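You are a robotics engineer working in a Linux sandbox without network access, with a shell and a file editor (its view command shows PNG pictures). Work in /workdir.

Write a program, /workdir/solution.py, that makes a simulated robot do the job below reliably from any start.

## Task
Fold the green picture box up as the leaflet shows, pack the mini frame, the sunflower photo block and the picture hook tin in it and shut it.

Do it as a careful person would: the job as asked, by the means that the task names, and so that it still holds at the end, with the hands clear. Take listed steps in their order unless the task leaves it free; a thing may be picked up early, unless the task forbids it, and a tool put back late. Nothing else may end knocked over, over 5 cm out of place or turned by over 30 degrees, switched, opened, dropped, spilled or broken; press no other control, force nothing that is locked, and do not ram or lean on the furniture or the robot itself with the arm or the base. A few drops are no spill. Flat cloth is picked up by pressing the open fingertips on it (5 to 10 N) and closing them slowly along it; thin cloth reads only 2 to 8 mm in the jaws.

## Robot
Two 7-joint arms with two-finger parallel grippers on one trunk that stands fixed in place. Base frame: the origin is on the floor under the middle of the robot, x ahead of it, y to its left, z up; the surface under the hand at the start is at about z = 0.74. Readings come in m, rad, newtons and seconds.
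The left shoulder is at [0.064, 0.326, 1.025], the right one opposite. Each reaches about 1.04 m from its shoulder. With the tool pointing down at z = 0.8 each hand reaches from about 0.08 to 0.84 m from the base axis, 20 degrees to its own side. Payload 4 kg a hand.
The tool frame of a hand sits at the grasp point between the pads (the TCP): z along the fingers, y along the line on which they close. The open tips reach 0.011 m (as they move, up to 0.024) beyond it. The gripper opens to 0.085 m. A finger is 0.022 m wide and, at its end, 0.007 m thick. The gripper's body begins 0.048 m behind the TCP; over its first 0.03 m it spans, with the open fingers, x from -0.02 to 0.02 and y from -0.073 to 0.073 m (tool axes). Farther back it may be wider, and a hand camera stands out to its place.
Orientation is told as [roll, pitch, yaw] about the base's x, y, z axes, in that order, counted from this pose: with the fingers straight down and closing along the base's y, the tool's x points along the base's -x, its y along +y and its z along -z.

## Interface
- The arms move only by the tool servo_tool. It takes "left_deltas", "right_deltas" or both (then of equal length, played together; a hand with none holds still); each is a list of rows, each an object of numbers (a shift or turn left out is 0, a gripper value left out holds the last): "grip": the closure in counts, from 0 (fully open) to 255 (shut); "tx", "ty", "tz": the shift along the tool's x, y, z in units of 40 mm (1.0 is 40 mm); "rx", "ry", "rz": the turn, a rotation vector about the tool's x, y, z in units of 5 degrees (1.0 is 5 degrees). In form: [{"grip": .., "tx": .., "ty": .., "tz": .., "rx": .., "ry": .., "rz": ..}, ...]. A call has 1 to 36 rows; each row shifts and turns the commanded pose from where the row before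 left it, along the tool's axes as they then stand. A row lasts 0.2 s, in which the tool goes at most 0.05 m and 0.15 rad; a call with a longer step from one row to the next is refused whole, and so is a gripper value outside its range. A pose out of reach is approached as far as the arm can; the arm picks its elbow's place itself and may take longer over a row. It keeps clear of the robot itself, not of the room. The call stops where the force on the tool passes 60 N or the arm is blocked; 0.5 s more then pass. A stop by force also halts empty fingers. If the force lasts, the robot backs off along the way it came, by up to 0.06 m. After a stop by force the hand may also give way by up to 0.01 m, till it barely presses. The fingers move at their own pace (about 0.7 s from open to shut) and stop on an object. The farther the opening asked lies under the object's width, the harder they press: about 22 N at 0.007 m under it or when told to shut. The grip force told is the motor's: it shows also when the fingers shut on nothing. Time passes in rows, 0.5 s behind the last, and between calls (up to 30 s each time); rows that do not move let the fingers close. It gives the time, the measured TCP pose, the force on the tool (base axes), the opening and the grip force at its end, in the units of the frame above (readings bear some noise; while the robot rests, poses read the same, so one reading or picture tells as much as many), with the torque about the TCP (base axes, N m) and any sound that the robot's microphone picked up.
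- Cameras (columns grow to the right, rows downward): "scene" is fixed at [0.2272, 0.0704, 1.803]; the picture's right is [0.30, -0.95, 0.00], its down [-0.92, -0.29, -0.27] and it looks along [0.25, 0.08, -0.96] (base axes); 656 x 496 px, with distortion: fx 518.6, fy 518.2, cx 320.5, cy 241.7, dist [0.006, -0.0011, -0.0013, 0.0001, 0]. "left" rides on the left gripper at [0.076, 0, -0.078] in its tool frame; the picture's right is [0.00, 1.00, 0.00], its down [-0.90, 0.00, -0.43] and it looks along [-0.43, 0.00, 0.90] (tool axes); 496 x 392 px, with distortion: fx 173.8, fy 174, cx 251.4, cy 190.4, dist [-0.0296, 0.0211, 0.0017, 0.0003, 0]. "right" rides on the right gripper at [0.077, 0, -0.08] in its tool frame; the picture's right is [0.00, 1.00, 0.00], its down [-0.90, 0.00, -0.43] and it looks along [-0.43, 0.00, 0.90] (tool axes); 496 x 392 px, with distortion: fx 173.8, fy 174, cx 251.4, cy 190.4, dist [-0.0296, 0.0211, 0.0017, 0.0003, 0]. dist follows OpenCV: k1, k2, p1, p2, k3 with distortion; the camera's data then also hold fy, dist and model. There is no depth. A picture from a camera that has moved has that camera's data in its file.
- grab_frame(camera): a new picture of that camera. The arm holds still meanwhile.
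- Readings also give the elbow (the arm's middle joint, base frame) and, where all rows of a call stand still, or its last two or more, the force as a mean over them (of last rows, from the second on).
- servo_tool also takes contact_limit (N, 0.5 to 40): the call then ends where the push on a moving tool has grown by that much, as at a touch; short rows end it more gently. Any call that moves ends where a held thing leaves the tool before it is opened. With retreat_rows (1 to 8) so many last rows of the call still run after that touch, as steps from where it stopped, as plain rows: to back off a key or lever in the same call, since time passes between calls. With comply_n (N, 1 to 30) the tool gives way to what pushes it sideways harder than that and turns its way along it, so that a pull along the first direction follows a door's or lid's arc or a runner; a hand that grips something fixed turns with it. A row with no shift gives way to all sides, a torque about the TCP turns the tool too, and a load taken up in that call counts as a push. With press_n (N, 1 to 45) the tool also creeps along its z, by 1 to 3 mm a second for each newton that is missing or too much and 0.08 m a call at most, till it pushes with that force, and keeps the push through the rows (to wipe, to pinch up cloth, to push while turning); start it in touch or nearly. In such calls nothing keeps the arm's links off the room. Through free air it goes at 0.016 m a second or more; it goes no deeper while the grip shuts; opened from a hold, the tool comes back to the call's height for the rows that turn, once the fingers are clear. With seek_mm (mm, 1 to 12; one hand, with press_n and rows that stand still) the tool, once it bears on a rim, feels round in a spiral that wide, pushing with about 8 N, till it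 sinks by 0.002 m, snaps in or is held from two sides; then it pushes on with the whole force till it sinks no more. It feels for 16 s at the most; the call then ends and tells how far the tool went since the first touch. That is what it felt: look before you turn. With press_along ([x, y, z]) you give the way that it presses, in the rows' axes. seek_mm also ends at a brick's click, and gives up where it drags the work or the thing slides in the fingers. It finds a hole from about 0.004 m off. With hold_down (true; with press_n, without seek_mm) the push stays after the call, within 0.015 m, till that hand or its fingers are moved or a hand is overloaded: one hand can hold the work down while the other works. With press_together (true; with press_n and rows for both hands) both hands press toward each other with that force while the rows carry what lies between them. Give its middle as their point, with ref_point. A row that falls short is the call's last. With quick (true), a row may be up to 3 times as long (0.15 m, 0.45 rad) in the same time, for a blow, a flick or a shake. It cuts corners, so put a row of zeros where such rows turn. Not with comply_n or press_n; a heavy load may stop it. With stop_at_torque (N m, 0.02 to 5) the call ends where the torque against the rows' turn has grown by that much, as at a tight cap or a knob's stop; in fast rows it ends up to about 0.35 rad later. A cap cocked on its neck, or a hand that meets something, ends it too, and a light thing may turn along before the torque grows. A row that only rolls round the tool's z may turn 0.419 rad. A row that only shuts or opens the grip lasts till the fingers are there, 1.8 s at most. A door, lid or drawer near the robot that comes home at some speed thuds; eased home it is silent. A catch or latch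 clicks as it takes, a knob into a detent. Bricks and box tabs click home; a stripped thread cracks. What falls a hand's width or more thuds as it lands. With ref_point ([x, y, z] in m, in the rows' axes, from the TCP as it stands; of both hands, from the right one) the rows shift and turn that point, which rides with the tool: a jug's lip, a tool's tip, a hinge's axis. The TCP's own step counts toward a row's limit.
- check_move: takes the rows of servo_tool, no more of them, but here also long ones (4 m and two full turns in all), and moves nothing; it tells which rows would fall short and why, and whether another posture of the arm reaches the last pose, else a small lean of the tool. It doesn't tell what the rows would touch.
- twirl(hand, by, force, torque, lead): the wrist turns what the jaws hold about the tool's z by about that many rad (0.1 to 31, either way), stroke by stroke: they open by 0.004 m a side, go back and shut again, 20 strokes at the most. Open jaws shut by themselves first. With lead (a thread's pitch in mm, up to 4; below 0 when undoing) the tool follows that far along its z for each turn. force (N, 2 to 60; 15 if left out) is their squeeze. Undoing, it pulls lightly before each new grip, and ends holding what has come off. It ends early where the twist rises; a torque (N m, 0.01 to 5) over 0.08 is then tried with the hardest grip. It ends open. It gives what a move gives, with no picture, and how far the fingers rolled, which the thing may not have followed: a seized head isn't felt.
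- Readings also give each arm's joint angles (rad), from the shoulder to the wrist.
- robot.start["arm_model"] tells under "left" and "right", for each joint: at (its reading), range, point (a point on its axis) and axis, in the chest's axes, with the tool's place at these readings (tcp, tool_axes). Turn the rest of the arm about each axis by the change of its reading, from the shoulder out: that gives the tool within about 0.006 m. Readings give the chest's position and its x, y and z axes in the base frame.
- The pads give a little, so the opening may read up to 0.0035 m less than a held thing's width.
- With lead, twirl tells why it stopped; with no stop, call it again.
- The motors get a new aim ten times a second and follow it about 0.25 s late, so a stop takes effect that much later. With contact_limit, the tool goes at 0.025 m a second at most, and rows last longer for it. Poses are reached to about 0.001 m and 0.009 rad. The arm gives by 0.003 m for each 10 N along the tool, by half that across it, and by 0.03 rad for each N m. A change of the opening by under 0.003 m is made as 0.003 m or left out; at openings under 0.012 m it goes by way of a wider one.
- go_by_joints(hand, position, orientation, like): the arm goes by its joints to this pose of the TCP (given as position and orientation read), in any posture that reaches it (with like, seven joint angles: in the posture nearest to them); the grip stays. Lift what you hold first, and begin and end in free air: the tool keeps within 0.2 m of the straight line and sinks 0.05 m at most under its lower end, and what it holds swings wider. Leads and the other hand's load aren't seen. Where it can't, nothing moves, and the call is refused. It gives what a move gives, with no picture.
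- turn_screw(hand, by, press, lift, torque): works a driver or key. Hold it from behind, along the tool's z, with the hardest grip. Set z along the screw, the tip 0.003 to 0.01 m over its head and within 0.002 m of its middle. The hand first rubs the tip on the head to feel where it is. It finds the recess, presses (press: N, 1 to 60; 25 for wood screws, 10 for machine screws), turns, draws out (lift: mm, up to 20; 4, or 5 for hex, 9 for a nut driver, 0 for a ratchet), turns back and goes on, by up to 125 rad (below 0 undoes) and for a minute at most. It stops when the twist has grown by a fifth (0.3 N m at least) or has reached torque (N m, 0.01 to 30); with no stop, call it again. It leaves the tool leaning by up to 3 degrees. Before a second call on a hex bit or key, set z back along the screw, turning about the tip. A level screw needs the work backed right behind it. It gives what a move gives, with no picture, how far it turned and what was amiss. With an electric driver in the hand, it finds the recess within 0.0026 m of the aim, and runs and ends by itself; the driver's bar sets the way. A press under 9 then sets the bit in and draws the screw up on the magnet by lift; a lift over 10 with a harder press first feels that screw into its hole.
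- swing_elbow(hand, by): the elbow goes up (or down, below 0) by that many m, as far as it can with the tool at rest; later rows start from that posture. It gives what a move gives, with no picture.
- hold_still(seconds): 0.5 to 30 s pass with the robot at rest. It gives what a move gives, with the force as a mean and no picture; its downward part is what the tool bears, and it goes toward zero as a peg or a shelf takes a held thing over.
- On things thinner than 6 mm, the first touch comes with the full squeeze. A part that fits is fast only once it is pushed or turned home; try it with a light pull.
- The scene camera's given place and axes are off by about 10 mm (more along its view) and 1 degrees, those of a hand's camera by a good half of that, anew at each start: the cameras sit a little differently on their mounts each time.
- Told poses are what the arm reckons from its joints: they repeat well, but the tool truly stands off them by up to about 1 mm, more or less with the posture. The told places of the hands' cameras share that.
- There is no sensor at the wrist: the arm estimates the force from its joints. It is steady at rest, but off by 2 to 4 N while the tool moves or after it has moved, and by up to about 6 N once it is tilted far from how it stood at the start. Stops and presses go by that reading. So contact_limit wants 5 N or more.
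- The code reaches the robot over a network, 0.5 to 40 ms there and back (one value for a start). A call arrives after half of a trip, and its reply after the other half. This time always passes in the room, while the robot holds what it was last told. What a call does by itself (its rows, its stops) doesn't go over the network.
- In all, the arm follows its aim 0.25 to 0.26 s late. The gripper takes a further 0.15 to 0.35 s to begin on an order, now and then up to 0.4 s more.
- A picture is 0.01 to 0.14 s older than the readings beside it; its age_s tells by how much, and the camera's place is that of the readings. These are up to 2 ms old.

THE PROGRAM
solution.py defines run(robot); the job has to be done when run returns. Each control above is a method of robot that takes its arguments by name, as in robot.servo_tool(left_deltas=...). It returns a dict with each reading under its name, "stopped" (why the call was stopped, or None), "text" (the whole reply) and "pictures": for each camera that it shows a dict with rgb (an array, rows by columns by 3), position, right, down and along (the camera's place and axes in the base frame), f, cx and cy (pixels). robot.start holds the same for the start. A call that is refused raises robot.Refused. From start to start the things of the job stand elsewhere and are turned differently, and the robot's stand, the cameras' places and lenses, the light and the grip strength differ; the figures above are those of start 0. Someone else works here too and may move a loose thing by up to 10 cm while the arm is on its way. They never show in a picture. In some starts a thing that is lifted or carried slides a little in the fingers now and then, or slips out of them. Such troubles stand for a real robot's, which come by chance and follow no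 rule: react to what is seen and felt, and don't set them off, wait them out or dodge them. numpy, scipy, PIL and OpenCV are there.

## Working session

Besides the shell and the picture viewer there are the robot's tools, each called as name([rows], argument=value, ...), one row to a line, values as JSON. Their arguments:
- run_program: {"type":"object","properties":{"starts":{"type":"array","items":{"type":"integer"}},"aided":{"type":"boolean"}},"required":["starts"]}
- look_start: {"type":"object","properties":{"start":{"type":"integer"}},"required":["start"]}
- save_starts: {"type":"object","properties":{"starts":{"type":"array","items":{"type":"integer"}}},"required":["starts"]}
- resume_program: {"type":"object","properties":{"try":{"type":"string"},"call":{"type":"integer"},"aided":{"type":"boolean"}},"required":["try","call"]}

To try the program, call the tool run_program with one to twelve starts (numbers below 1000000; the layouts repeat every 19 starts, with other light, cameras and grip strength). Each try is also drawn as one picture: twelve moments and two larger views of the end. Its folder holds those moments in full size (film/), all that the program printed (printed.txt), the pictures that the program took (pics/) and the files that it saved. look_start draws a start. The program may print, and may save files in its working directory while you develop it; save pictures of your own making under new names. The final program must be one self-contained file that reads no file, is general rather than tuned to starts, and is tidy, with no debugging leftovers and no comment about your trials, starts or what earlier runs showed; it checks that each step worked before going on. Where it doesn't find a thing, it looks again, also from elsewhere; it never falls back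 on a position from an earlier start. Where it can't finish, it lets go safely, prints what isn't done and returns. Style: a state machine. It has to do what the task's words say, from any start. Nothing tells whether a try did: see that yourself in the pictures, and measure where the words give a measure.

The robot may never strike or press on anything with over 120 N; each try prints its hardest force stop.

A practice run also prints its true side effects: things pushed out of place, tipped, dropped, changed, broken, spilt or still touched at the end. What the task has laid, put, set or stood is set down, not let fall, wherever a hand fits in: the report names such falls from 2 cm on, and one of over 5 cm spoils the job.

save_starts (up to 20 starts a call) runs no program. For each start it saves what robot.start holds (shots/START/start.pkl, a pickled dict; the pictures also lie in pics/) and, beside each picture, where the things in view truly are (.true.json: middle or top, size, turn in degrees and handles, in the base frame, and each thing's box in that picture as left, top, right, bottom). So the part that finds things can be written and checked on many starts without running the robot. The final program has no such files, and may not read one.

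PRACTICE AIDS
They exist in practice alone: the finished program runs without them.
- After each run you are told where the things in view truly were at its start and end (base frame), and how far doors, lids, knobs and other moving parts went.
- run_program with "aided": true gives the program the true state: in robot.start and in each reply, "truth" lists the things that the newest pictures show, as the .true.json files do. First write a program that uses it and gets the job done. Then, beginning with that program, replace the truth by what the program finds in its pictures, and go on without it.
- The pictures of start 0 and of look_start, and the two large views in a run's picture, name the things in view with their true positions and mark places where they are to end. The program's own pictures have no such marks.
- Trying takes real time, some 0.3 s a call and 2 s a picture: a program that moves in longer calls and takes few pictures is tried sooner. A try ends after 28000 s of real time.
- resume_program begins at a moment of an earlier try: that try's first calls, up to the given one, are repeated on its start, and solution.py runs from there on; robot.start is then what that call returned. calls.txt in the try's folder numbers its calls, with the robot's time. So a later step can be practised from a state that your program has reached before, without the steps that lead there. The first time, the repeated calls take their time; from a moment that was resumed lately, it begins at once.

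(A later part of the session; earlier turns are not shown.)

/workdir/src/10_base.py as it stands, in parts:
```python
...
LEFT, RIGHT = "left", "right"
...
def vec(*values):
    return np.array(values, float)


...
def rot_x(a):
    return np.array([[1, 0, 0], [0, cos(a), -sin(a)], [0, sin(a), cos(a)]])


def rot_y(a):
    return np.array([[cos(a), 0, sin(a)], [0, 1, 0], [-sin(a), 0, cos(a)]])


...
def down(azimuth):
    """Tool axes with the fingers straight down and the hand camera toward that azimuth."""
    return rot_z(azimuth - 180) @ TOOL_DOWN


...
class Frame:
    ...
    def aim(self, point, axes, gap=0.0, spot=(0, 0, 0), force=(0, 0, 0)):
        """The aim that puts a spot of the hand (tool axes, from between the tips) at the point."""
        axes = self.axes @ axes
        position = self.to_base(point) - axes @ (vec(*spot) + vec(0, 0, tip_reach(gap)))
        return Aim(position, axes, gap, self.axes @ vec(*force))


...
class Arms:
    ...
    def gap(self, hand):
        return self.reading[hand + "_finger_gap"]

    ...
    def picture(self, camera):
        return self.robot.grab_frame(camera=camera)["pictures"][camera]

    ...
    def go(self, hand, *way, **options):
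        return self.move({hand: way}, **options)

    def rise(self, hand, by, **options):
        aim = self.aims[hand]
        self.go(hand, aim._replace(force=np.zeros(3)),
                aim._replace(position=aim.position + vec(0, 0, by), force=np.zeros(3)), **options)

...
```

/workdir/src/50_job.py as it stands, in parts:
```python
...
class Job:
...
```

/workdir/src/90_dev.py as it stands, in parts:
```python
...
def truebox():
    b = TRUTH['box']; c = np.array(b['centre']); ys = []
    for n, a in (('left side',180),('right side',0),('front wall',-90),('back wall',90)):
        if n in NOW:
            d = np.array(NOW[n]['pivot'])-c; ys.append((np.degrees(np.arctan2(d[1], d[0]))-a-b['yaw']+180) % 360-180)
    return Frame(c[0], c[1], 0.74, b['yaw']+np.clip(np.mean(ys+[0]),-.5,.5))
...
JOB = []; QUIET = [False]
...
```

```bash
cd /workdir && cat src/50_job.py && cat src/90_dev.py && cat dev/x.py && cat mk.sh last.sh && cat dev/mont.py
```

```text
class Crease:
    """A level crease and the open hand that works on its panel with the outer finger's pad.

    The frame lies on the table under the crease, and its x points to the flat panel's edge.
    """

    def __init__(self, frame, hand, camera_side, length, lean=0):
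        self.frame, self.hand, self.length, self.lean = frame, hand, length, lean
        self.camera_side = camera_side

    def pad(self, gap=OPEN):
        return 0, self.camera_side * gap / 2, 0

    def at(self, out, z, force=(0, 0), pitch=3, gap=OPEN):
        axes = rot_x(self.lean) @ rot_y(pitch) @ down(90 * self.camera_side)
        return self.frame.aim((out, 0, z), axes, gap, self.pad(gap), (force[0], 0, force[1]))

    def on_arc(self, angle, radius, inward=0, onward=0, z=0, **shape):
        """The tip on the panel at that angle, pushing toward the crease and around it."""
        force = -inward * cos(angle) - onward * sin(angle), onward * cos(angle) - inward * sin(angle)
        return self.at(radius * cos(angle), radius * sin(angle) + z, force, **shape)


class Job:
    def __init__(self, robot):
        self.arms = Arms(robot)
        self.box = None

    def press_aim(self, hand, x, y, z, force=(0, 0, 0), lean=30):
        side = 1 if hand == LEFT else -1
        return self.box.aim((x, y, z), rot_x(-side * lean) @ down(-90 * side), OPEN,
                            (-HALF_FINGER_WIDTH, 0, 0), force)

    def hold(self, hand, x, y, force):
        self.arms.go(hand, self.press_aim(hand, x, y, 0.012))
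        self.arms.bear_down(hand, self.press_aim(hand, x, y, CARD - 0.001, force))

    def catch_edge(self, crease, push):
        """Slides a fingertip over the table against the panel's edge. Tells the edge's radius."""
        arms, hand, edge = self.arms, crease.hand, crease.length
        arms.go(hand, crease.at(edge + 0.005, -0.001), crease.at(edge + 0.005, -0.001, (0, -5)),
                crease.at(edge - 0.002, -0.001, (-4, -5)), crease.at(edge - 0.002, -0.001, (-push - 2, -5)), step=0.004)
        return crease.frame.to_local(arms.spot(hand, crease.pad()))[0] - 0.0015

    def pry_up(self, crease, push, load, angles):
        """Lifts a flat panel by the grip of a pad on its edge."""
        arms, hand, edge = self.arms, crease.hand, crease.length
        arms.go(hand, crease.at(edge + 0.005, 0.07), crease.at(edge + 0.005, 0.012))
        idle = arms.push(hand)
        radius = self.catch_edge(crease, push)
        arms.go(hand, *(crease.at(radius, z, (-push, 0)) for z in (0, 0.001, 0.002, 0.003)))
        felt = (idle - arms.push(hand)) @ crease.frame.axes[:, 0]
        push += np.clip(push - felt, -2, 5)
        arms.go(hand, *(crease.on_arc(angle, radius, push, load * ramp(angle, 0, 14)) for angle in angles))

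    def fold_side(self, side, wait):
        arms = self.arms
        crease = Crease(self.box.child(side * SIDE_X, 0, 90 - 90 * side), LEFT, side, WALL)
        self.pry_up(crease, 14, 6, (4, 6, 8, 10, 13, 16, 20, 24, 28, 32, 36))
        leave = crease.on_arc(14, WALL), crease.at(WALL + 0.007, 0.012)
        crease = Crease(self.box.child(side * SIDE_X, 0.08, 90 - 90 * side), LEFT, side, WALL)
        arms.go(LEFT, *leave, crease.at(WALL + 0.007, 0.01), crease.at(WALL + 0.004, 0.003), step=0.015)
        arms.go(LEFT, *(crease.on_arc(angle, WALL - 0.011 * ramp(angle, 40, 90), 7 * (1 - ramp(angle, 30, 60)),
                                      5 * ramp(angle, 12, 30), -0.009 * (1 - ramp(angle, 40, 90)))
                        for angle in np.linspace(12, 132, 21)))
        arms.wait(wait)
        arms.go(LEFT, crease.on_arc(100, 0.046), crease.at(0.03, 0.045), crease.at(0.03, 0.075), step=0.015)

    def fold_ear(self, hand, side, wait=4):
        arms, end = self.arms, 1 if hand == LEFT else -1
        axes = rot_x(-end * 20) @ down(90)
        corner = (-end * HALF_FINGER_WIDTH, side * OPEN / 2, 0)

        def at(angle, z=0.03, radius=0.042):
            point = side * (SIDE_X + 0.005 - radius * sin(angle)), end * (EAR_Y + radius * cos(angle)), z
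            return self.box.aim(point, axes, OPEN, corner)

        arms.go(hand, at(-25, 0.078), at(-25), *map(at, np.linspace(-10, 126, 10)))
        arms.wait(wait)
        arms.go(hand, at(90), at(55), at(55, 0.078), step=0.025)

    def fold_front(self):
        arms = self.arms
        crease = Crease(self.box.child(0, -WALL_Y, -90), RIGHT, 1, WALL + WALL_TOP + INNER_WALL)
        clear = crease.length + 0.005
        arms.go(RIGHT, crease.at(clear, 0.07), crease.at(clear, 0.012))
        radius = self.catch_edge(crease, 7)
        arms.go(RIGHT, *(crease.at(radius, z, (-7, 0)) for z in (0, 0.002, 0.005, 0.01, 0.005)), crease.at(clear, 0.005), step=0.005)
        radius = self.catch_edge(crease, 6)
        arms.go(RIGHT, *(crease.on_arc(a, radius - 0.003 * ramp(a, 5, 25) - 0.004 * ramp(a, 50, 80), 6, 2.5 * ramp(a, 0, 25),
                                       pitch=3 + 17 * ramp(a, 2, 20)) for a in (0, 2, 5, *range(10, 99, 8))))
        arms.go(RIGHT, crease.on_arc(70, 0.106, pitch=20), crease.on_arc(42, 0.108, pitch=20), crease.at(0.1, 0.115, pitch=20))

    def roll_front(self):
        arms, box = self.arms, self.box

        def roller(y, z, pitch, lean=20, gap=OPEN, force=(0, 0), corner=1):
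            return box.aim((-0.034, y - WALL_Y, z), rot_x(pitch) @ rot_y(-lean) @ down(90), gap,
                           (corner * HALF_FINGER_WIDTH, gap / 2, 0), (0, *force))

        def pincer(x, y, z, gap=0.056, force=0):
            return box.aim((x, y, z), down(0), gap, (0, gap / 2, 0), (force, 0, 0))

        arms.go(RIGHT, roller(-0.11, 0.13, 25), roller(-0.11, 0.062, 25),
                *(roller(-0.1 * cos(a) - 0.002, 0.1 * sin(a), 25) for a in range(40, 91, 10)))
        arms.go(RIGHT, *(roller(0.046 * sin(a) - 0.001, 0.056 + 0.045 * cos(a), 25 * (1 - a / 72), force=(5 * cos(a), -7 * sin(a)))
                         for a in range(9, 73, 9)))
        arms.let_up(LEFT, 0.02)
        arms.go(LEFT, self.press_aim(LEFT, 0, 0.05, 0.085), pincer(0.132, -0.02, 0.085), pincer(0.132, -0.02, 0.042))
        arms.move({LEFT: [pincer(0.108, -0.02, 0.042, force=-4)],
                   RIGHT: [roller(0.043, 0.068, 0, gap=0.06, force=(0, -5))]}, step=0.006)
        arms.go(RIGHT, roller(0.043, 0.056, 0, 14, 0.06, (0, -6), -1), step=0.006)
        arms.picture(LEFT)
        for a in (15, 30, 45):
            arms.go(RIGHT, roller(0.007 + 0.038 * cos(a), 0.0555 - 0.038 * sin(a), 0, 8, 0.06, (-3 * sin(a), -6 * cos(a)), -1), step=0.004)
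        arms.go(LEFT, pincer(0.12, -0.02, 0.042), pincer(0.12, -0.02, 0.075), pincer(0.05, -0.11, 0.075), pincer(0.05, -0.11, 0.022))
        arms.picture(LEFT)
        for gap in (0.042, 0.028):
            arms.go(LEFT, *[pincer(0.05, -0.106, 0.02, gap)] * 2)
        arms.go(LEFT, *[pincer(0.05, -0.103, 0.018, 0.01)._replace(gap=0.0)] * 4)

# ======================= development harness
import pickle, time
np.set_printoptions(precision=4, suppress=True, linewidth=200)
SH = {'left side':'Ls','right side':'Rs','left front ear':'LF','right front ear':'RF','left back ear':'LB','right back ear':'RB','front wall':'fw','wall top':'wt','inner wall':'iw','back wall':'bw','lid':'lid','left lid wing':'Lw','right lid wing':'Rw','lid flap':'fl'}
TRUTH = {}; NOW = {}; LOG = []; PICS = []
def note(rep):
    NOW.clear()
    for t in rep.get('truth', []) or []:
        n = t['name'].replace('green picture box', 'box').replace('box ', ''); TRUTH[n] = NOW[n] = t
def truebox():
    b = TRUTH['box']; c = np.array(b['centre']); ys = []
    for n, a in (('left side',180),('right side',0),('front wall',-90),('back wall',90)):
        if n in NOW:
            d = np.array(NOW[n]['pivot'])-c; ys.append((np.degrees(np.arctan2(d[1], d[0]))-a-b['yaw']+180) % 360-180)
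    return Frame(c[0], c[1], 0.74, b['yaw']+np.clip(np.mean(ys+[0]),-.5,.5))
def tstate():
    o = ''
    if 'box' in NOW: b = NOW['box']; o += f"box={b['centre'][0]:.3f},{b['centre'][1]:.3f},{b['centre'][2]:.3f},{b['yaw']:.0f},{b['tilt']} "
    return o + ' '.join(f"{k}={NOW[n]['now']:.0f}" for n, k in SH.items() if n in NOW and abs(NOW[n]['now'])>0.9)
import sys
_call = Arms.call; _pic = Arms.picture; NCALL = [0]
def where():
    f = sys._getframe(2); names = []
    while f:
        if f.f_code.co_name not in ('move','go','rise','call','run','picture') and f.f_globals is globals(): names.append(f'{f.f_code.co_name}:{f.f_lineno}')
        f = f.f_back
    return names[0] if names else ''
def call(self, tool, **a):
    rep = _call(self, tool, **a); note(rep); NCALL[0] += 1
    o = f"{NCALL[0]} {rep['t']:.0f}s {where()} " + tstate()
    for h in HANDS:
        if h+'_deltas' in a or a.get('hand') == h:
            B = truebox() if 'box' in TRUTH else (JOB[0].box if JOB and JOB[0].box else Frame(0,0,.74,0))
            p = B.to_local(self.spot(h))*1000; F = B.axes.T @ self.push(h)
            o += f" |{h[0]} {p[0]:.1f},{p[1]:.1f},{p[2]:.1f} F{F[0]:.0f},{F[1]:.0f},{F[2]:.0f} g{self.gap(h)*1000:.1f}"
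    if not QUIET[0]: print(o)
    for l in rep['text'].split('\n'):
        if not l.startswith(('t:', 'left_', 'right_', 'chest', 'left joints', 'right joints', 'truth')): print('   >>', l[:230], rep['left_joint angles'] if 'left hand' in l else '', rep['right_joint angles'] if 'right hand' in l else '')
    LOG.append((NCALL[0], {k: v for k, v in rep.items() if k != 'pictures'}, dict(self.commanded), a))
    return rep
def picture(self, cam):
    rep = self.robot.grab_frame(camera=cam); note(rep); NCALL[0] += 1
    print(f"{NCALL[0]} pic {cam} {where()} " + tstate())
    PICS.append((NCALL[0], cam, where(), rep['pictures'][cam], dict(NOW), {k: v for k, v in self.reading.items() if k not in ('pictures','text')}))
    return rep['pictures'][cam]
Arms.call = call; Arms.picture = picture
JOB = []; QUIET = [False]
def dump():
    pickle.dump(LOG, open('log.pkl', 'wb')); pickle.dump(PICS, open('pics.pkl', 'wb'))
def run(robot):
    note(robot.start)
    try: experiment(robot)
    except StepFailed as e: print('FAILED', e)
    finally: dump()
def experiment(robot):
    j = Job(robot); JOB.append(j); a = j.arms; j.box = box = truebox()
    F = a.push(LEFT); p, ax = a.pose(LEFT); a.aims[LEFT] = Aim(p, ax, OPEN, F*0.6); a.commanded[LEFT] = (p + a.models[LEFT].compliance(a.joints(LEFT))@F*0.6, ax)
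    j.fold_front()
    j.roll_front()
    a.picture('left'); a.picture('right'); a.picture('scene')
#!/bin/bash
cd /workdir; cat src/[0-8]*.py src/90_dev.py "$@" > solution.py; python3 -m py_compile solution.py; date
#!/bin/bash
cd /workdir; date; d=$(ls -d runs/* | tail -1); echo $d; cat $d/printed.txt
import sys,glob,os
from PIL import Image,ImageDraw
# mont.py run cols [names/filters...]
run=sorted(glob.glob('runs/'+sys.argv[1]+'*'))[-1] if sys.argv[1]!='-' else sorted(glob.glob('runs/*'))[-1]
cols=int(sys.argv[2]); fs=sorted(glob.glob(run+'/pics/*.png')); fs=[f for f in fs if '/000_' not in f]
if len(sys.argv)>3:
    out=[]
    for a in sys.argv[3:]:
        if ':' in a: i,j=a.split(':'); out+=fs[int(i or 0):int(j) if j else None]
        else: out+=[f for f in fs if a in os.path.basename(f)]
    fs=out
w,h=(496,392) if cols>2 else (656,496)
W=Image.new('RGB',(w*cols,h*((len(fs)+cols-1)//cols)))
for j,f in enumerate(fs):
    im=Image.open(f).resize((w,h)); ImageDraw.Draw(im).text((3,3),os.path.basename(f),fill=(255,255,0)); W.paste(im,((j%cols)*w,(j//cols)*h))
W.save('tmp/a.png'); print(run,len(fs))
```

```bash
cd /workdir && ls runs && ls runs/023_start0 runs/023_start0/* | head -80 && cat runs/023_start0/printed.txt | tail -60
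```

```text
002_start0
003_start0
004_start0
005_start0
006_start0
007_start0
008_start0
009_start0
010_start0
011_start0
012_start0
013_start0
014_start0
015_start0
016_start0
017_start0
018_start0
019_start0
020_start0
021_start0
022_start0
023_start0
runs/023_start0/calls.txt
runs/023_start0/film.png
runs/023_start0/log.pkl
runs/023_start0/pics.pkl
runs/023_start0/printed.txt
runs/023_start0/solution.py

runs/023_start0:
calls.txt
film
film.png
log.pkl
pics
pics.pkl
printed.txt
solution.py

runs/023_start0/film:
00_185s.png
01_185s.png
02_197s.png
03_197s.png
04_209s.png
05_209s.png
06_220s.png
07_220s.png
08_230s.png
09_230s.png
10_230s.png
11_230s.png

runs/023_start0/pics:
085_left.json
085_left.png
092_left.json
092_left.png
096_left.json
096_left.png
097_right.json
097_right.png
098_scene.json
098_scene.png
1 191s fold_front:393 box=0.545,0.206,0.741,-10,0 Ls=75 Rs=76 LF=76 RF=77 LB=73 RB=71 |r 0.7,-175.3,14.2 F-1,-0,-1 g85.0
2 193s catch_edge:348 box=0.545,0.206,0.741,-10,0 Ls=75 Rs=76 LF=76 RF=77 LB=73 RB=71 |r 0.4,-170.1,1.6 F-2,8,-4 g85.4
3 195s fold_front:395 box=0.545,0.206,0.741,-10,0 Ls=75 Rs=76 LF=76 RF=77 LB=73 RB=71 wt=1 iw=1 |r 0.7,-175.9,6.7 F0,-0,1 g85.0
4 197s catch_edge:348 box=0.545,0.206,0.741,-10,0 Ls=75 Rs=76 LF=76 RF=77 LB=73 RB=71 wt=1 iw=1 |r 0.5,-169.7,1.4 F-3,8,-3 g85.4
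5 200s fold_front:397 box=0.545,0.206,0.741,-10,0 Ls=73 Rs=74 LF=94 RF=94 LB=73 RB=71 fw=91 wt=9 iw=7 |r -1.1,-48.1,112.4 F-2,3,-2 g85.0
6 202s fold_front:399 box=0.545,0.206,0.741,-10,0 Ls=73 Rs=74 LF=76 RF=77 LB=73 RB=71 fw=43 wt=1 iw=1 |r 1.2,-161.0,129.8 F-2,-0,1 g85.0
7 207s roll_front:411 box=0.545,0.206,0.741,-10,0 Ls=73 Rs=73 LF=88 RF=88 LB=73 RB=71 fw=87 wt=4 iw=3 |r -72.6,-107.5,81.7 F-1,2,0 g85.0
8 209s roll_front:413 box=0.545,0.206,0.741,-10,0 Ls=74 Rs=75 LF=116 RF=116 LB=73 RB=71 fw=96 wt=47 iw=14 |r -73.1,-67.5,57.5 F0,1,-7 g85.0
9 211s let_up:290 box=0.545,0.206,0.741,-10,0 Ls=75 Rs=75 LF=117 RF=116 LB=73 RB=71 fw=96 wt=48 iw=15 |l 2.3,36.2,7.5 F3,-3,-7 g86.2
10 212s let_up:292 box=0.545,0.206,0.741,-10,0 Ls=75 Rs=75 LF=117 RF=117 LB=73 RB=71 fw=96 wt=49 iw=14 |l 2.0,35.0,25.1 F2,-1,0 g85.0
11 215s roll_front:416 box=0.545,0.206,0.741,-10,0 Ls=75 Rs=75 LF=117 RF=117 LB=73 RB=71 fw=96 wt=51 iw=13 |l 133.4,6.8,41.6 F2,-1,-1 g56.6
12 217s roll_front:417 box=0.547,0.208,0.741,-9,0 Ls=90 Rs=91 LF=90 RF=90 LB=73 RB=71 fw=90 wt=65 iw=10 |l 108.2,3.6,40.8 F-0,1,-0 g56.6 |r -68.4,-68.7,57.1 F1,2,-2 g60.5
   >> stopped in row 4 (right hand): the held thing left the tool; the commanded pose is now the measured one  [0.948, 0.901, -0.155, 1.297, 0.574, 0.906, 0.01]
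13 218s roll_front:417 box=0.547,0.209,0.741,-9,0 Ls=90 Rs=91 LF=90 RF=90 LB=73 RB=71 fw=90 wt=66 iw=10 |l 107.9,3.0,41.1 F-3,1,1 g56.2
14 219s roll_front:419 box=0.547,0.215,0.741,-10,0 Ls=91 Rs=91 LF=90 RF=90 LB=73 RB=71 fw=90 wt=85 iw=10 |r -65.3,-59.9,45.9 F3,3,-5 g61.6
15 pic left roll_front:420 box=0.547,0.215,0.741,-10,0 Ls=91 Rs=91 LF=90 RF=90 LB=73 RB=71 fw=90 wt=85 iw=10
16 220s roll_front:422 box=0.547,0.215,0.741,-10,0 Ls=91 Rs=91 LF=90 RF=90 LB=73 RB=71 fw=90 wt=98 iw=12 |r -65.1,-57.9,39.9 F2,2,-8 g62.0
17 222s roll_front:422 box=0.547,0.215,0.741,-10,0 Ls=91 Rs=91 LF=90 RF=90 LB=73 RB=71 fw=90 wt=99 iw=24 |r -64.8,-59.2,33.4 F3,-1,-10 g61.6
18 223s roll_front:422 box=0.547,0.214,0.741,-10,0 Ls=91 Rs=91 LF=90 RF=90 LB=73 RB=71 fw=90 wt=99 iw=41 |r -65.8,-63.1,25.3 F4,-3,-7 g61.2
19 225s roll_front:423 box=0.550,0.209,0.742,-10,0 Ls=91 Rs=91 LF=90 RF=90 LB=73 RB=71 fw=90 wt=98 iw=38 |l 102.8,-14.1,75.1 F3,-1,1 g56.6
   >> stopped in row 3 (right hand): the held thing left the tool; the commanded pose is now the measured one  [0.806, 1.014, -0.283, 1.127, 0.442, 0.997, 0.211]
20 227s roll_front:423 box=0.550,0.208,0.741,-10,0 Ls=91 Rs=91 LF=90 RF=90 LB=73 RB=71 fw=90 wt=98 iw=37 |l 46.7,-84.3,22.4 F3,1,-0 g56.6
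21 pic left roll_front:424 box=0.550,0.208,0.741,-10,0 Ls=91 Rs=91 LF=90 RF=90 LB=73 RB=71 fw=90 wt=98 iw=37
22 228s roll_front:426 box=0.550,0.206,0.741,-10,0 Ls=91 Rs=91 LF=90 RF=90 LB=73 RB=71 fw=90 wt=98 iw=38 |l 47.1,-84.4,20.7 F1,-1,-3 g42.9
23 229s roll_front:426 box=0.549,0.200,0.741,-10,0 Ls=91 Rs=91 LF=90 RF=90 LB=73 RB=71 fw=90 wt=98 iw=46 |l 47.4,-87.3,22.1 F0,3,-3 g30.8
24 230s roll_front:427 box=0.549,0.200,0.741,-10,0 Ls=91 Rs=91 LF=90 RF=90 LB=73 RB=70 fw=90 wt=97 iw=62 |l 47.2,-92.6,20.0 F1,-0,-3 g21.8
25 pic left experiment:488 box=0.549,0.200,0.741,-10,0 Ls=91 Rs=91 LF=90 RF=90 LB=73 RB=70 fw=89 wt=97 iw=62
26 pic right experiment:488 box=0.549,0.200,0.742,-10,0 Ls=91 Rs=91 LF=90 RF=90 LB=73 RB=70 fw=89 wt=97 iw=62
27 pic scene experiment:488 box=0.549,0.200,0.741,-10,0 Ls=91 Rs=91 LF=90 LB=73 RB=70 fw=89 wt=97 iw=62
```

```bash
cd /workdir && python3 dev/mont.py - 2
```

```text
runs/023_start0 5
```

View /workdir/tmp/a.png

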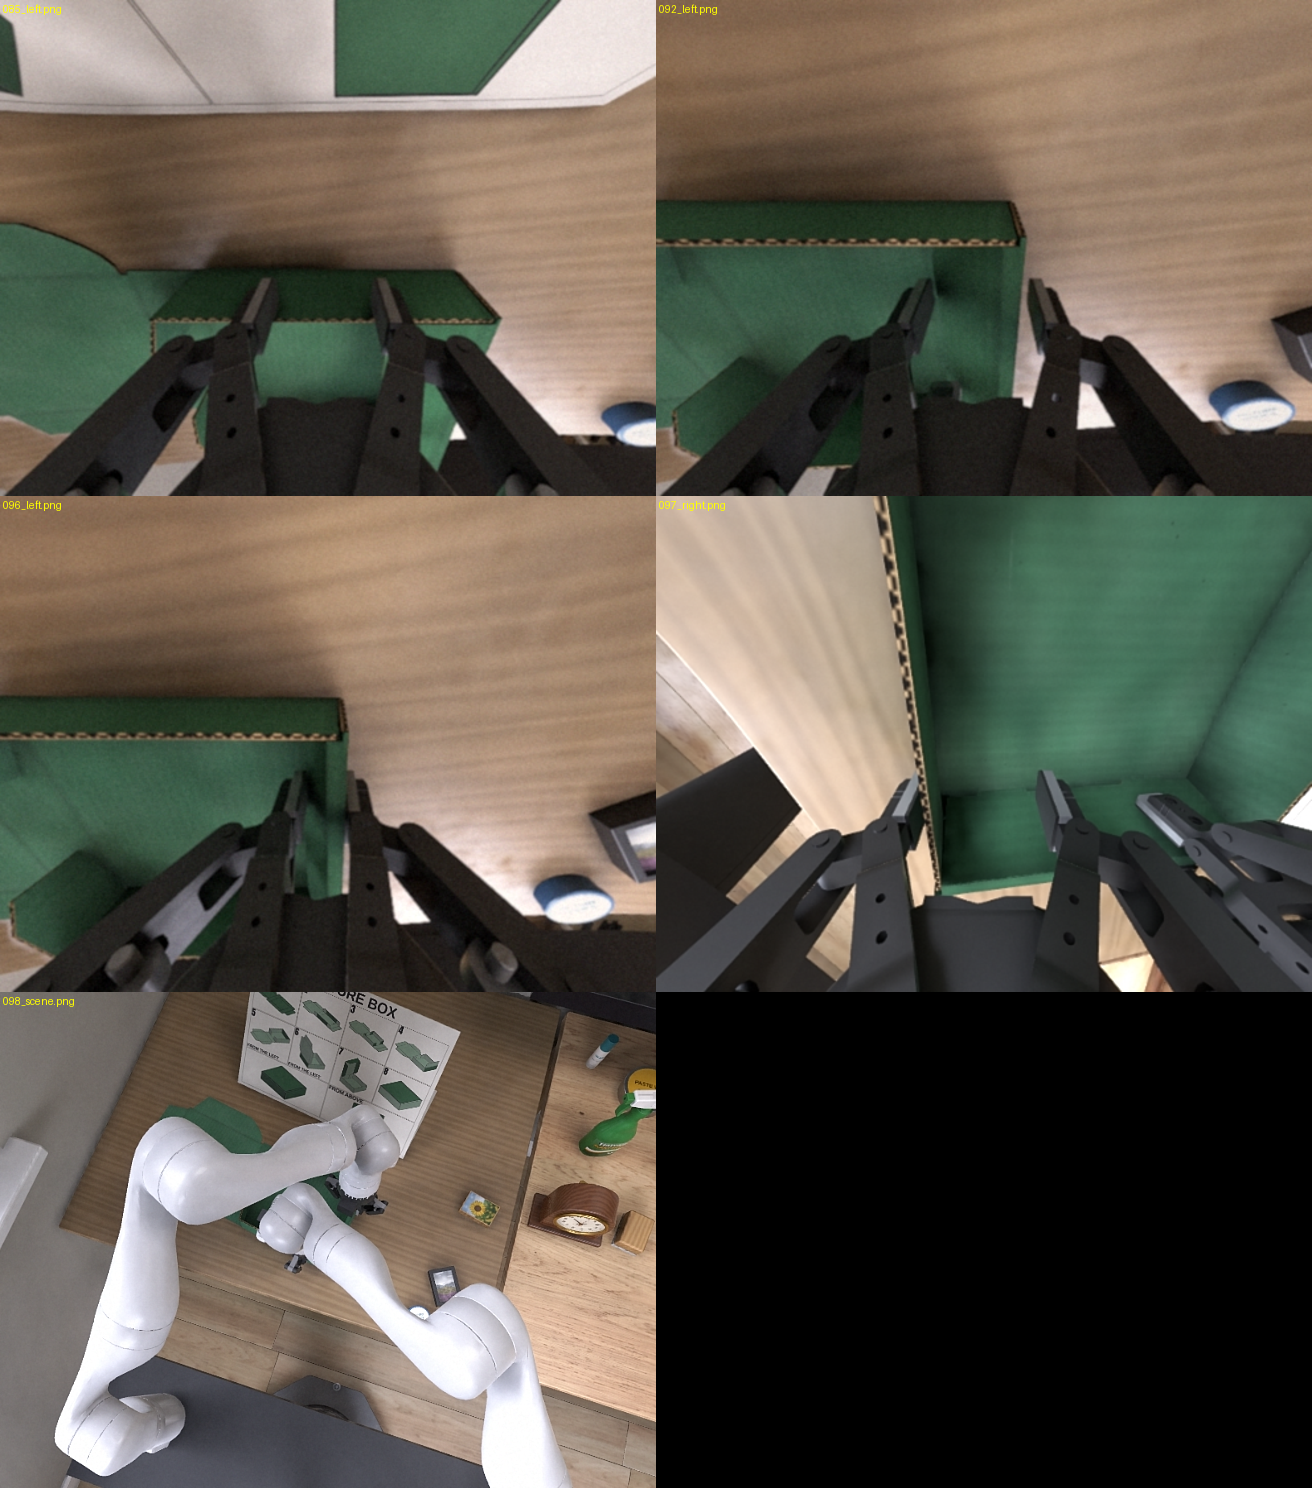

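View /workdir/start0/pics/000_scene.png

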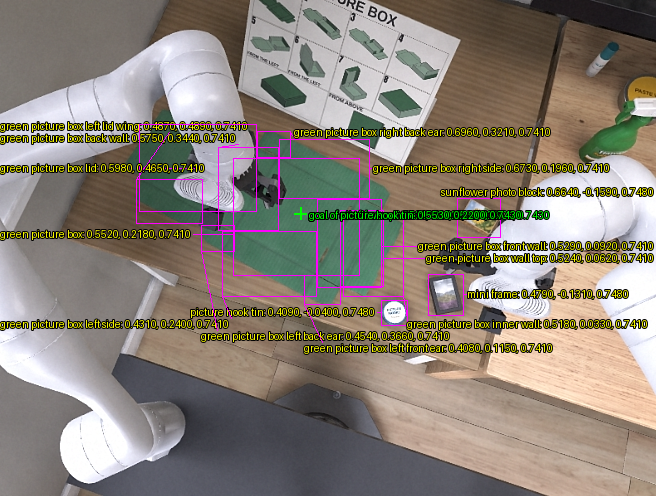

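```bash
cd /workdir && python3 -c "
import pickle
L=pickle.load(open('runs/023_start0/log.pkl','rb'))
for n,r,c,a in L[-3:]:
    print(n, r['left_finger_gap'], r['left_finger_force'], r['left_force'], r['left_moment'], r['right_force'], r['right_finger_gap'])
print([l for l in L[-1][1]['text'].split('\n') if not l.startswith('truth')])
for t in L[-1][1]['truth']:
    if 'inner' in t['name'] or 'top' in t['name'] or 'lid' in t['name']: print(t)
"; tail -32 runs/023_start0/calls.txt | cut -c1-150
```

```text
22 0.0429 0.6 [-1.2, 1.2, 2.8] [-0.15, -0.33, -0.19] [0.5, 0.4, 1.9] 0.0597
23 0.0308 5.1 [-0.8, -2.6, 2.6] [0.1, 0.03, -0.24] [-1.0, -0.1, 0.3] 0.0597
24 0.0218 20.3 [-0.7, 0.3, 2.7] [-0.12, 0.03, -0.15] [-0.2, 0.1, 0.6] 0.0597
['t: 230.4', 'left_position: [0.5787, 0.1003, 0.7843]', 'left_orientation: [-0.005, 0.002, 2.965]', 'left_force: [-0.7, 0.3, 2.7]', 'left_mean force: [-0.86, 0.62, 3.0]', 'left_moment: [-0.12, 0.03, -0.15]', 'left_finger_gap: 0.0218', 'left_finger_force: 20.3', 'left_joint angles: [0.202, 0.927, -0.407, 1.367, 0.412, 0.932, -0.534]', 'left_elbow: [0.389, 0.268, 1.279]', 'right_position: [0.4709, 0.1608, 0.7823]', 'right_orientation: [0.141, 0.002, -1.744]', 'right_force: [-0.2, 0.1, 0.6]', 'right_mean force: [-0.45, -0.05, 0.46]', 'right_moment: [0.08, 0.06, 0.07]', 'right_finger_gap: 0.0597', 'right_finger_force: 0.5', 'right_joint angles: [0.805, 1.016, -0.283, 1.127, 0.44, 0.997, 0.213]', 'right_elbow: [0.3119, -0.0769, 1.248]', "left joints allow a turn about the tool's z of: [4.014, -2.618]", 'chest position: [-0.0, 0.0001, 1.0248]', 'chest axes: [[1.0, 0.0, 0.0001], [0.0, 1.0, 0.0], [-0.0001, 0.0, 1.0]]']
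{'name': 'green picture box wall top', 'centre': [0.531, 0.103, 0.794], 'moves': 'turns', 'axis': [-0.98, 0.18, 0.0], 'pivot': [0.53, 0.099, 0.794], 'now': 97.1, 'shut_open': [90.0, 0.0]}
{'name': 'green picture box inner wall', 'centre': [0.533, 0.115, 0.769], 'handles': [[0.535, 0.122, 0.753]], 'moves': 'turns', 'axis': [-0.98, 0.18, 0.0], 'pivot': [0.532, 0.106, 0.794], 'now': 61.9, 'shut_open': [90.0, 0.0]}
43 174.7 s hold_still
44 177.2 s servo_tool
45 180.8 s servo_tool
46 185.4 s hold_still
47 187.1 s servo_tool
48 190.6 s servo_tool
49 192.7 s servo_tool
50 195.1 s servo_tool
51 196.8 s servo_tool
52 200.5 s servo_tool
53 202.2 s servo_tool
54 206.9 s servo_tool
55 209.1 s servo_tool
56 210.6 s servo_tool
57 211.5 s servo_tool
58 215.4 s servo_tool
59 217.2 s servo_tool
60 217.9 s servo_tool
61 219.3 s servo_tool
62 219.4 s grab_frame
63 220.3 s servo_tool
64 222.2 s servo_tool
65 223.3 s servo_tool
66 224.9 s servo_tool
67 226.7 s servo_tool
68 226.7 s grab_frame
69 227.6 s servo_tool
70 229.1 s servo_tool
71 230.4 s servo_tool
72 230.4 s grab_frame
73 230.4 s grab_frame
74 230.4 s grab_frame
```

```bash
cd /workdir && python3 -c "
from PIL import Image
a=Image.open('runs/023_start0/pics/097_right.png').crop((150,170,470,330)).resize((1280,640),Image.LANCZOS)
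b=Image.open('runs/023_start0/pics/096_left.png').crop((100,140,420,300)).resize((1280,640),Image.LANCZOS)
W=Image.new('RGB',(1280,1280)); W.paste(a,(0,0)); W.paste(b,(0,640))
import numpy as np
W=Image.fromarray((255*(np.array(W)/255)**0.6).astype('uint8'))
W.save('tmp/a.png')"
```

```text
(no output)
```

View /workdir/tmp/a.png

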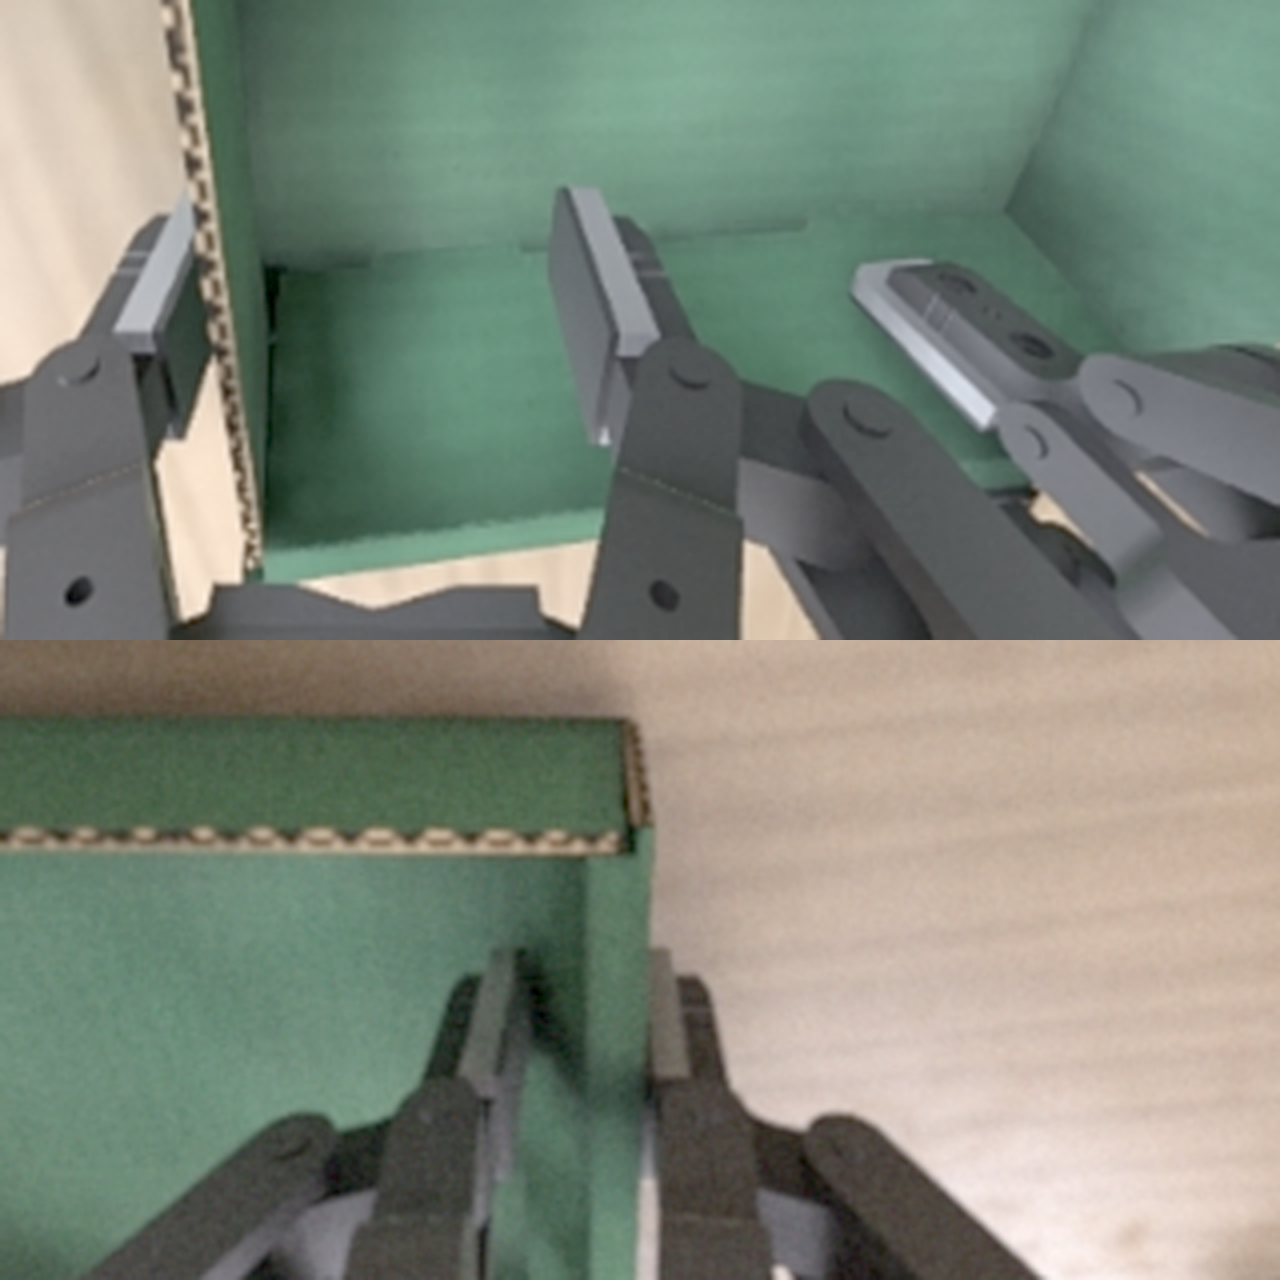

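```bash
cd /workdir && cat > dev/x.py <<'E'
def experiment(robot):
    j = Job(robot); JOB.append(j); a = j.arms; j.box = box = truebox()
    def pincer(x, y, z, gap, roll=0):
        return box.aim((x, y, z), rot_x(roll) @ down(0), gap, (0, gap / 2, 0))
    a.go(LEFT, *[pincer(0.05, -0.104, 0.02, 0.04)] * 3, pincer(0.05, -0.104, 0.009, 0.04))
    a.go(LEFT, *[pincer(0.05, -0.104, 0.009, 0.028)] * 2)
    a.go(LEFT, *[pincer(0.05, -0.103, 0.009, 0.014)._replace(gap=0.0)] * 5)
    a.picture('right')
    if a.gap(LEFT) > 0.013:
        for r in (4, 8, 0, -4, 0):
            a.go(LEFT, *[pincer(0.05, -0.103, 0.009, 0.014, r)._replace(gap=0.0)] * 2)
    a.picture('right')
    a.rise(RIGHT, 0.06)
    a.go(LEFT, *[pincer(0.05, -0.11, 0.01, 0.03)] * 3)
    a.rise(LEFT, 0.08)
    a.picture('left'); a.picture('right')
E
./mk.sh dev/x.py
```

```text
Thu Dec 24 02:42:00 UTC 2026
```

resume_program(try="023_start0", call=71, aided=true)

```text
start 0: the program ran to its end; ended at 245 s after 11 calls; force stops 0; side effects: picture box front is still touched; picture box inner is still touched; picture: runs/024_start0/film.png
truly, at the start (base frame, m): green picture box middle [0.552, 0.218, 0.741], turned -10.0 degrees; mini frame middle [0.479, -0.131, 0.748], turned -62.0 degrees; green picture box inside top [0.553, 0.22, 0.743], turned -10.0 degrees; sunflower photo block middle [0.664, -0.159, 0.748], turned -14.0 degrees; picture hook tin middle [0.409, -0.04, 0.748], turned -66.0 degrees; green picture box left side middle [0.431, 0.24, 0.741], turned to 0.0 degrees (shut 90.0, open 0.0); green picture box left back ear middle [0.454, 0.366, 0.741], turned to 0.0 degrees (shut 90.0, open 0.0); green picture box back wall middle [0.575, 0.344, 0.741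], turned to -0.0 degrees (shut 90.0, open 0.0); green picture box left front ear middle [0.408, 0.115, 0.741], turned to -0.0 degrees (shut 90.0, open 0.0); green picture box front wall middle [0.529, 0.092, 0.741], turned to -0.0 degrees (shut 90.0, open 0.0); green picture box wall top middle [0.524, 0.062, 0.741], turned to -0.0 degrees (shut 90.0, open 0.0); green picture box right side middle [0.673, 0.196, 0.741], turned to 0.0 degrees (shut 90.0, open 0.0); green picture box left lid wing middle [0.487, 0.489, 0.741], turned to 0.0 degrees (shut 90.0, open 0.0); green picture box inner wall middle [0.518, 0.033, 0.741], turned to 0.0 degrees (shut 90.0, open 0.0); green picture box right back ear middle [0.696, 0.321, 0.741], turned to 0.0 degrees (shut 90.0, open 0.0); green picture box lid middle [0.598, 0.465, 0.741], turned to 0.0 degrees (shut 90.0, open 0.0)
truly, at the end (base frame, m): green picture box middle [0.552, 0.203, 0.742], turned -10.0 degrees; mini frame middle [0.479, -0.131, 0.748], turned -62.0 degrees; green picture box inside top [0.552, 0.204, 0.743], turned -10.0 degrees; sunflower photo block middle [0.664, -0.159, 0.748], turned -14.0 degrees; picture hook tin middle [0.397, -0.093, 0.748], turned -65.0 degrees; green picture box right front ear middle [0.601, 0.094, 0.769], turned to 89.6 degrees (shut 90.0, open 0.0); green picture box inner wall middle [0.535, 0.109, 0.771], turned to 108.0 degrees (shut 90.0, open 0.0); green picture box front wall middle [0.533, 0.103, 0.768], turned to 89.9 degrees (shut 90.0, open 0.0); green picture box wall top middle [0.534, 0.106, 0.796], turned to 72.2 degrees (shut 90.0, open 0.0); green picture box left front ear middle [0.467, 0.118, 0.769], turned to 89.6 degrees (shut 90.0, open 0.0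); green picture box left side middle [0.456, 0.22, 0.769], turned to 88.8 degrees (shut 90.0, open 0.0); green picture box right side middle [0.647, 0.185, 0.768], turned to 88.4 degrees (shut 90.0, open 0.0); green picture box left back ear middle [0.503, 0.32, 0.769], turned to 72.6 degrees (shut 90.0, open 0.0); green picture box right back ear middle [0.639, 0.296, 0.769], turned to 70.4 degrees (shut 90.0, open 0.0); green picture box back wall middle [0.575, 0.329, 0.742], turned to -0.0 degrees (shut 90.0, open 0.0); green picture box leaflet middle [0.857, 0.22, 0.873], turned -99.0 degrees
truly, parts that move: green picture box left side turns from 90 (shut) to 0 (open) degrees: 0 at the start, 0 to 91.4 on the way, 88.8 at the end; green picture box left back ear turns from 90 (shut) to 0 (open) degrees: 0 at the start, 0 to 73 on the way, 72.6 at the end; green picture box back wall turns from 90 (shut) to 0 (open) degrees: -0 at the start, -0.3 to 0.1 on the way, -0 at the end; green picture box left front ear turns from 90 (shut) to 0 (open) degrees: -0 at the start, -0 to 117.4 on the way, 89.6 at the end; green picture box front wall turns from 90 (shut) to 0 (open) degrees: -0 at the start, -0 to 95.7 on the way, 89.9 at the end; green picture box wall top turns from 90 (shut) to 0 (open) degrees: -0 at the start, -0 to 99 on the way, 72.2 at the end; green picture box right side turns from 90 (shut) to 0 (open) degrees: 0 at the start, 0 to 91.4 on the way, 88.4 at the end; green picture box left lid wing turns from 90 (shut) to 0 (open) degrees: 0 at the start, 0 to 0 on the way, 0 at the end
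1 232s experiment:487 box=0.552,0.206,0.741,-10,0 Ls=90 Rs=90 LF=90 RF=90 LB=73 RB=70 fw=89 wt=96 iw=55 |l 47.8,-90.4,9.1 F-1,-1,-6 g40.6
2 233s experiment:488 box=0.550,0.199,0.741,-10,0 Ls=90 Rs=90 LF=90 RF=90 LB=73 RB=70 fw=89 wt=97 iw=59 |l 47.8,-88.6,8.0 F1,0,-1 g30.0
3 235s experiment:489 box=0.550,0.196,0.742,-10,0 Ls=89 Rs=89 LF=90 RF=90 LB=73 RB=70 fw=89 wt=89 iw=74 |l 47.5,-91.3,7.8 F0,1,-3 g23.8
4 pic right experiment:490 box=0.550,0.196,0.742,-10,0 Ls=89 Rs=89 LF=90 RF=90 LB=73 RB=70 fw=89 wt=89 iw=74
5 236s experiment:493 box=0.550,0.198,0.742,-10,0 Ls=89 Rs=89 LF=90 RF=90 LB=73 RB=70 fw=89 wt=79 iw=90 |l 47.5,-93.2,8.3 F-1,-1,-2 g18.7
6 238s experiment:493 box=0.551,0.200,0.742,-10,0 Ls=88 Rs=88 LF=90 RF=90 LB=73 RB=70 fw=89 wt=72 iw=102 |l 48.2,-95.7,8.5 F2,-0,-3 g14.8
7 239s experiment:493 box=0.552,0.201,0.742,-10,0 Ls=88 Rs=88 LF=90 RF=90 LB=73 RB=70 fw=90 wt=70 iw=105 |l 47.4,-96.6,8.7 F-0,2,-2 g13.3
8 240s experiment:493 box=0.552,0.202,0.742,-10,0 Ls=88 Rs=88 LF=91 RF=91 LB=73 RB=70 fw=90 wt=69 iw=108 |l 47.4,-97.6,8.3 F1,-0,-3 g13.3
9 241s experiment:493 box=0.551,0.203,0.741,-10,0 Ls=88 Rs=88 LF=90 RF=90 LB=73 RB=70 fw=90 wt=72 iw=109 |l 48.4,-98.6,7.9 F1,1,-4 g9.4
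10 pic right experiment:494 box=0.551,0.203,0.742,-10,0 Ls=88 Rs=88 LF=90 RF=90 LB=73 RB=70 fw=90 wt=72 iw=109
11 245s experiment:495 box=0.552,0.203,0.742,-10,0 Ls=89 Rs=88 LF=90 RF=90 LB=73 RB=70 fw=90 wt=72 iw=108 |r -69.1,-55.3,53.3 F-2,-1,0 g59.3
   >> right hand out of reach, approached as far as the arm can: row 3 (row 3: the arm would meet the other arm; short by 0.03 m and 0.0 rad)  [1.3, 1.073, 0.871, 1.138, -0.695, 1.14, 0.885]
FAILED the right hand does not reach
```

```bash
cd /workdir && cat > dev/x.py <<'E'
def experiment(robot):
    j = Job(robot); JOB.append(j); a = j.arms; j.box = box = truebox()
    def pincer(x, y, z, gap, roll=0):
        return box.aim((x, y, z), rot_x(roll) @ down(0), gap, (0, gap / 2, 0))
    a.aims[LEFT] = a.aims[LEFT]._replace(gap=0.0)
    r = a.aims[RIGHT]
    a.go(RIGHT, r._replace(position=r.position + box.axes @ vec(-0.012, 0, 0.04), axes=box.axes @ rot_y(-18) @ down(90)), r._replace(position=r.position + box.axes @ vec(-0.05, 0, 0.06), axes=box.axes @ rot_y(-18) @ down(90)))
    for r in (-4, -8, -12, -6, 0):
        a.go(LEFT, *[pincer(0.05, -0.104, 0.009, 0.01, r)._replace(gap=0.0)] * 2)
    a.picture('right')
    a.go(LEFT, *[pincer(0.05, -0.106, 0.009, 0.014)] * 3)
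    a.go(LEFT, *[pincer(0.05, -0.11, 0.01, 0.022)] * 3)
    a.picture('left'); a.picture('right')
E
./mk.sh dev/x.py
```

```text
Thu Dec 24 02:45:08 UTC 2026
```

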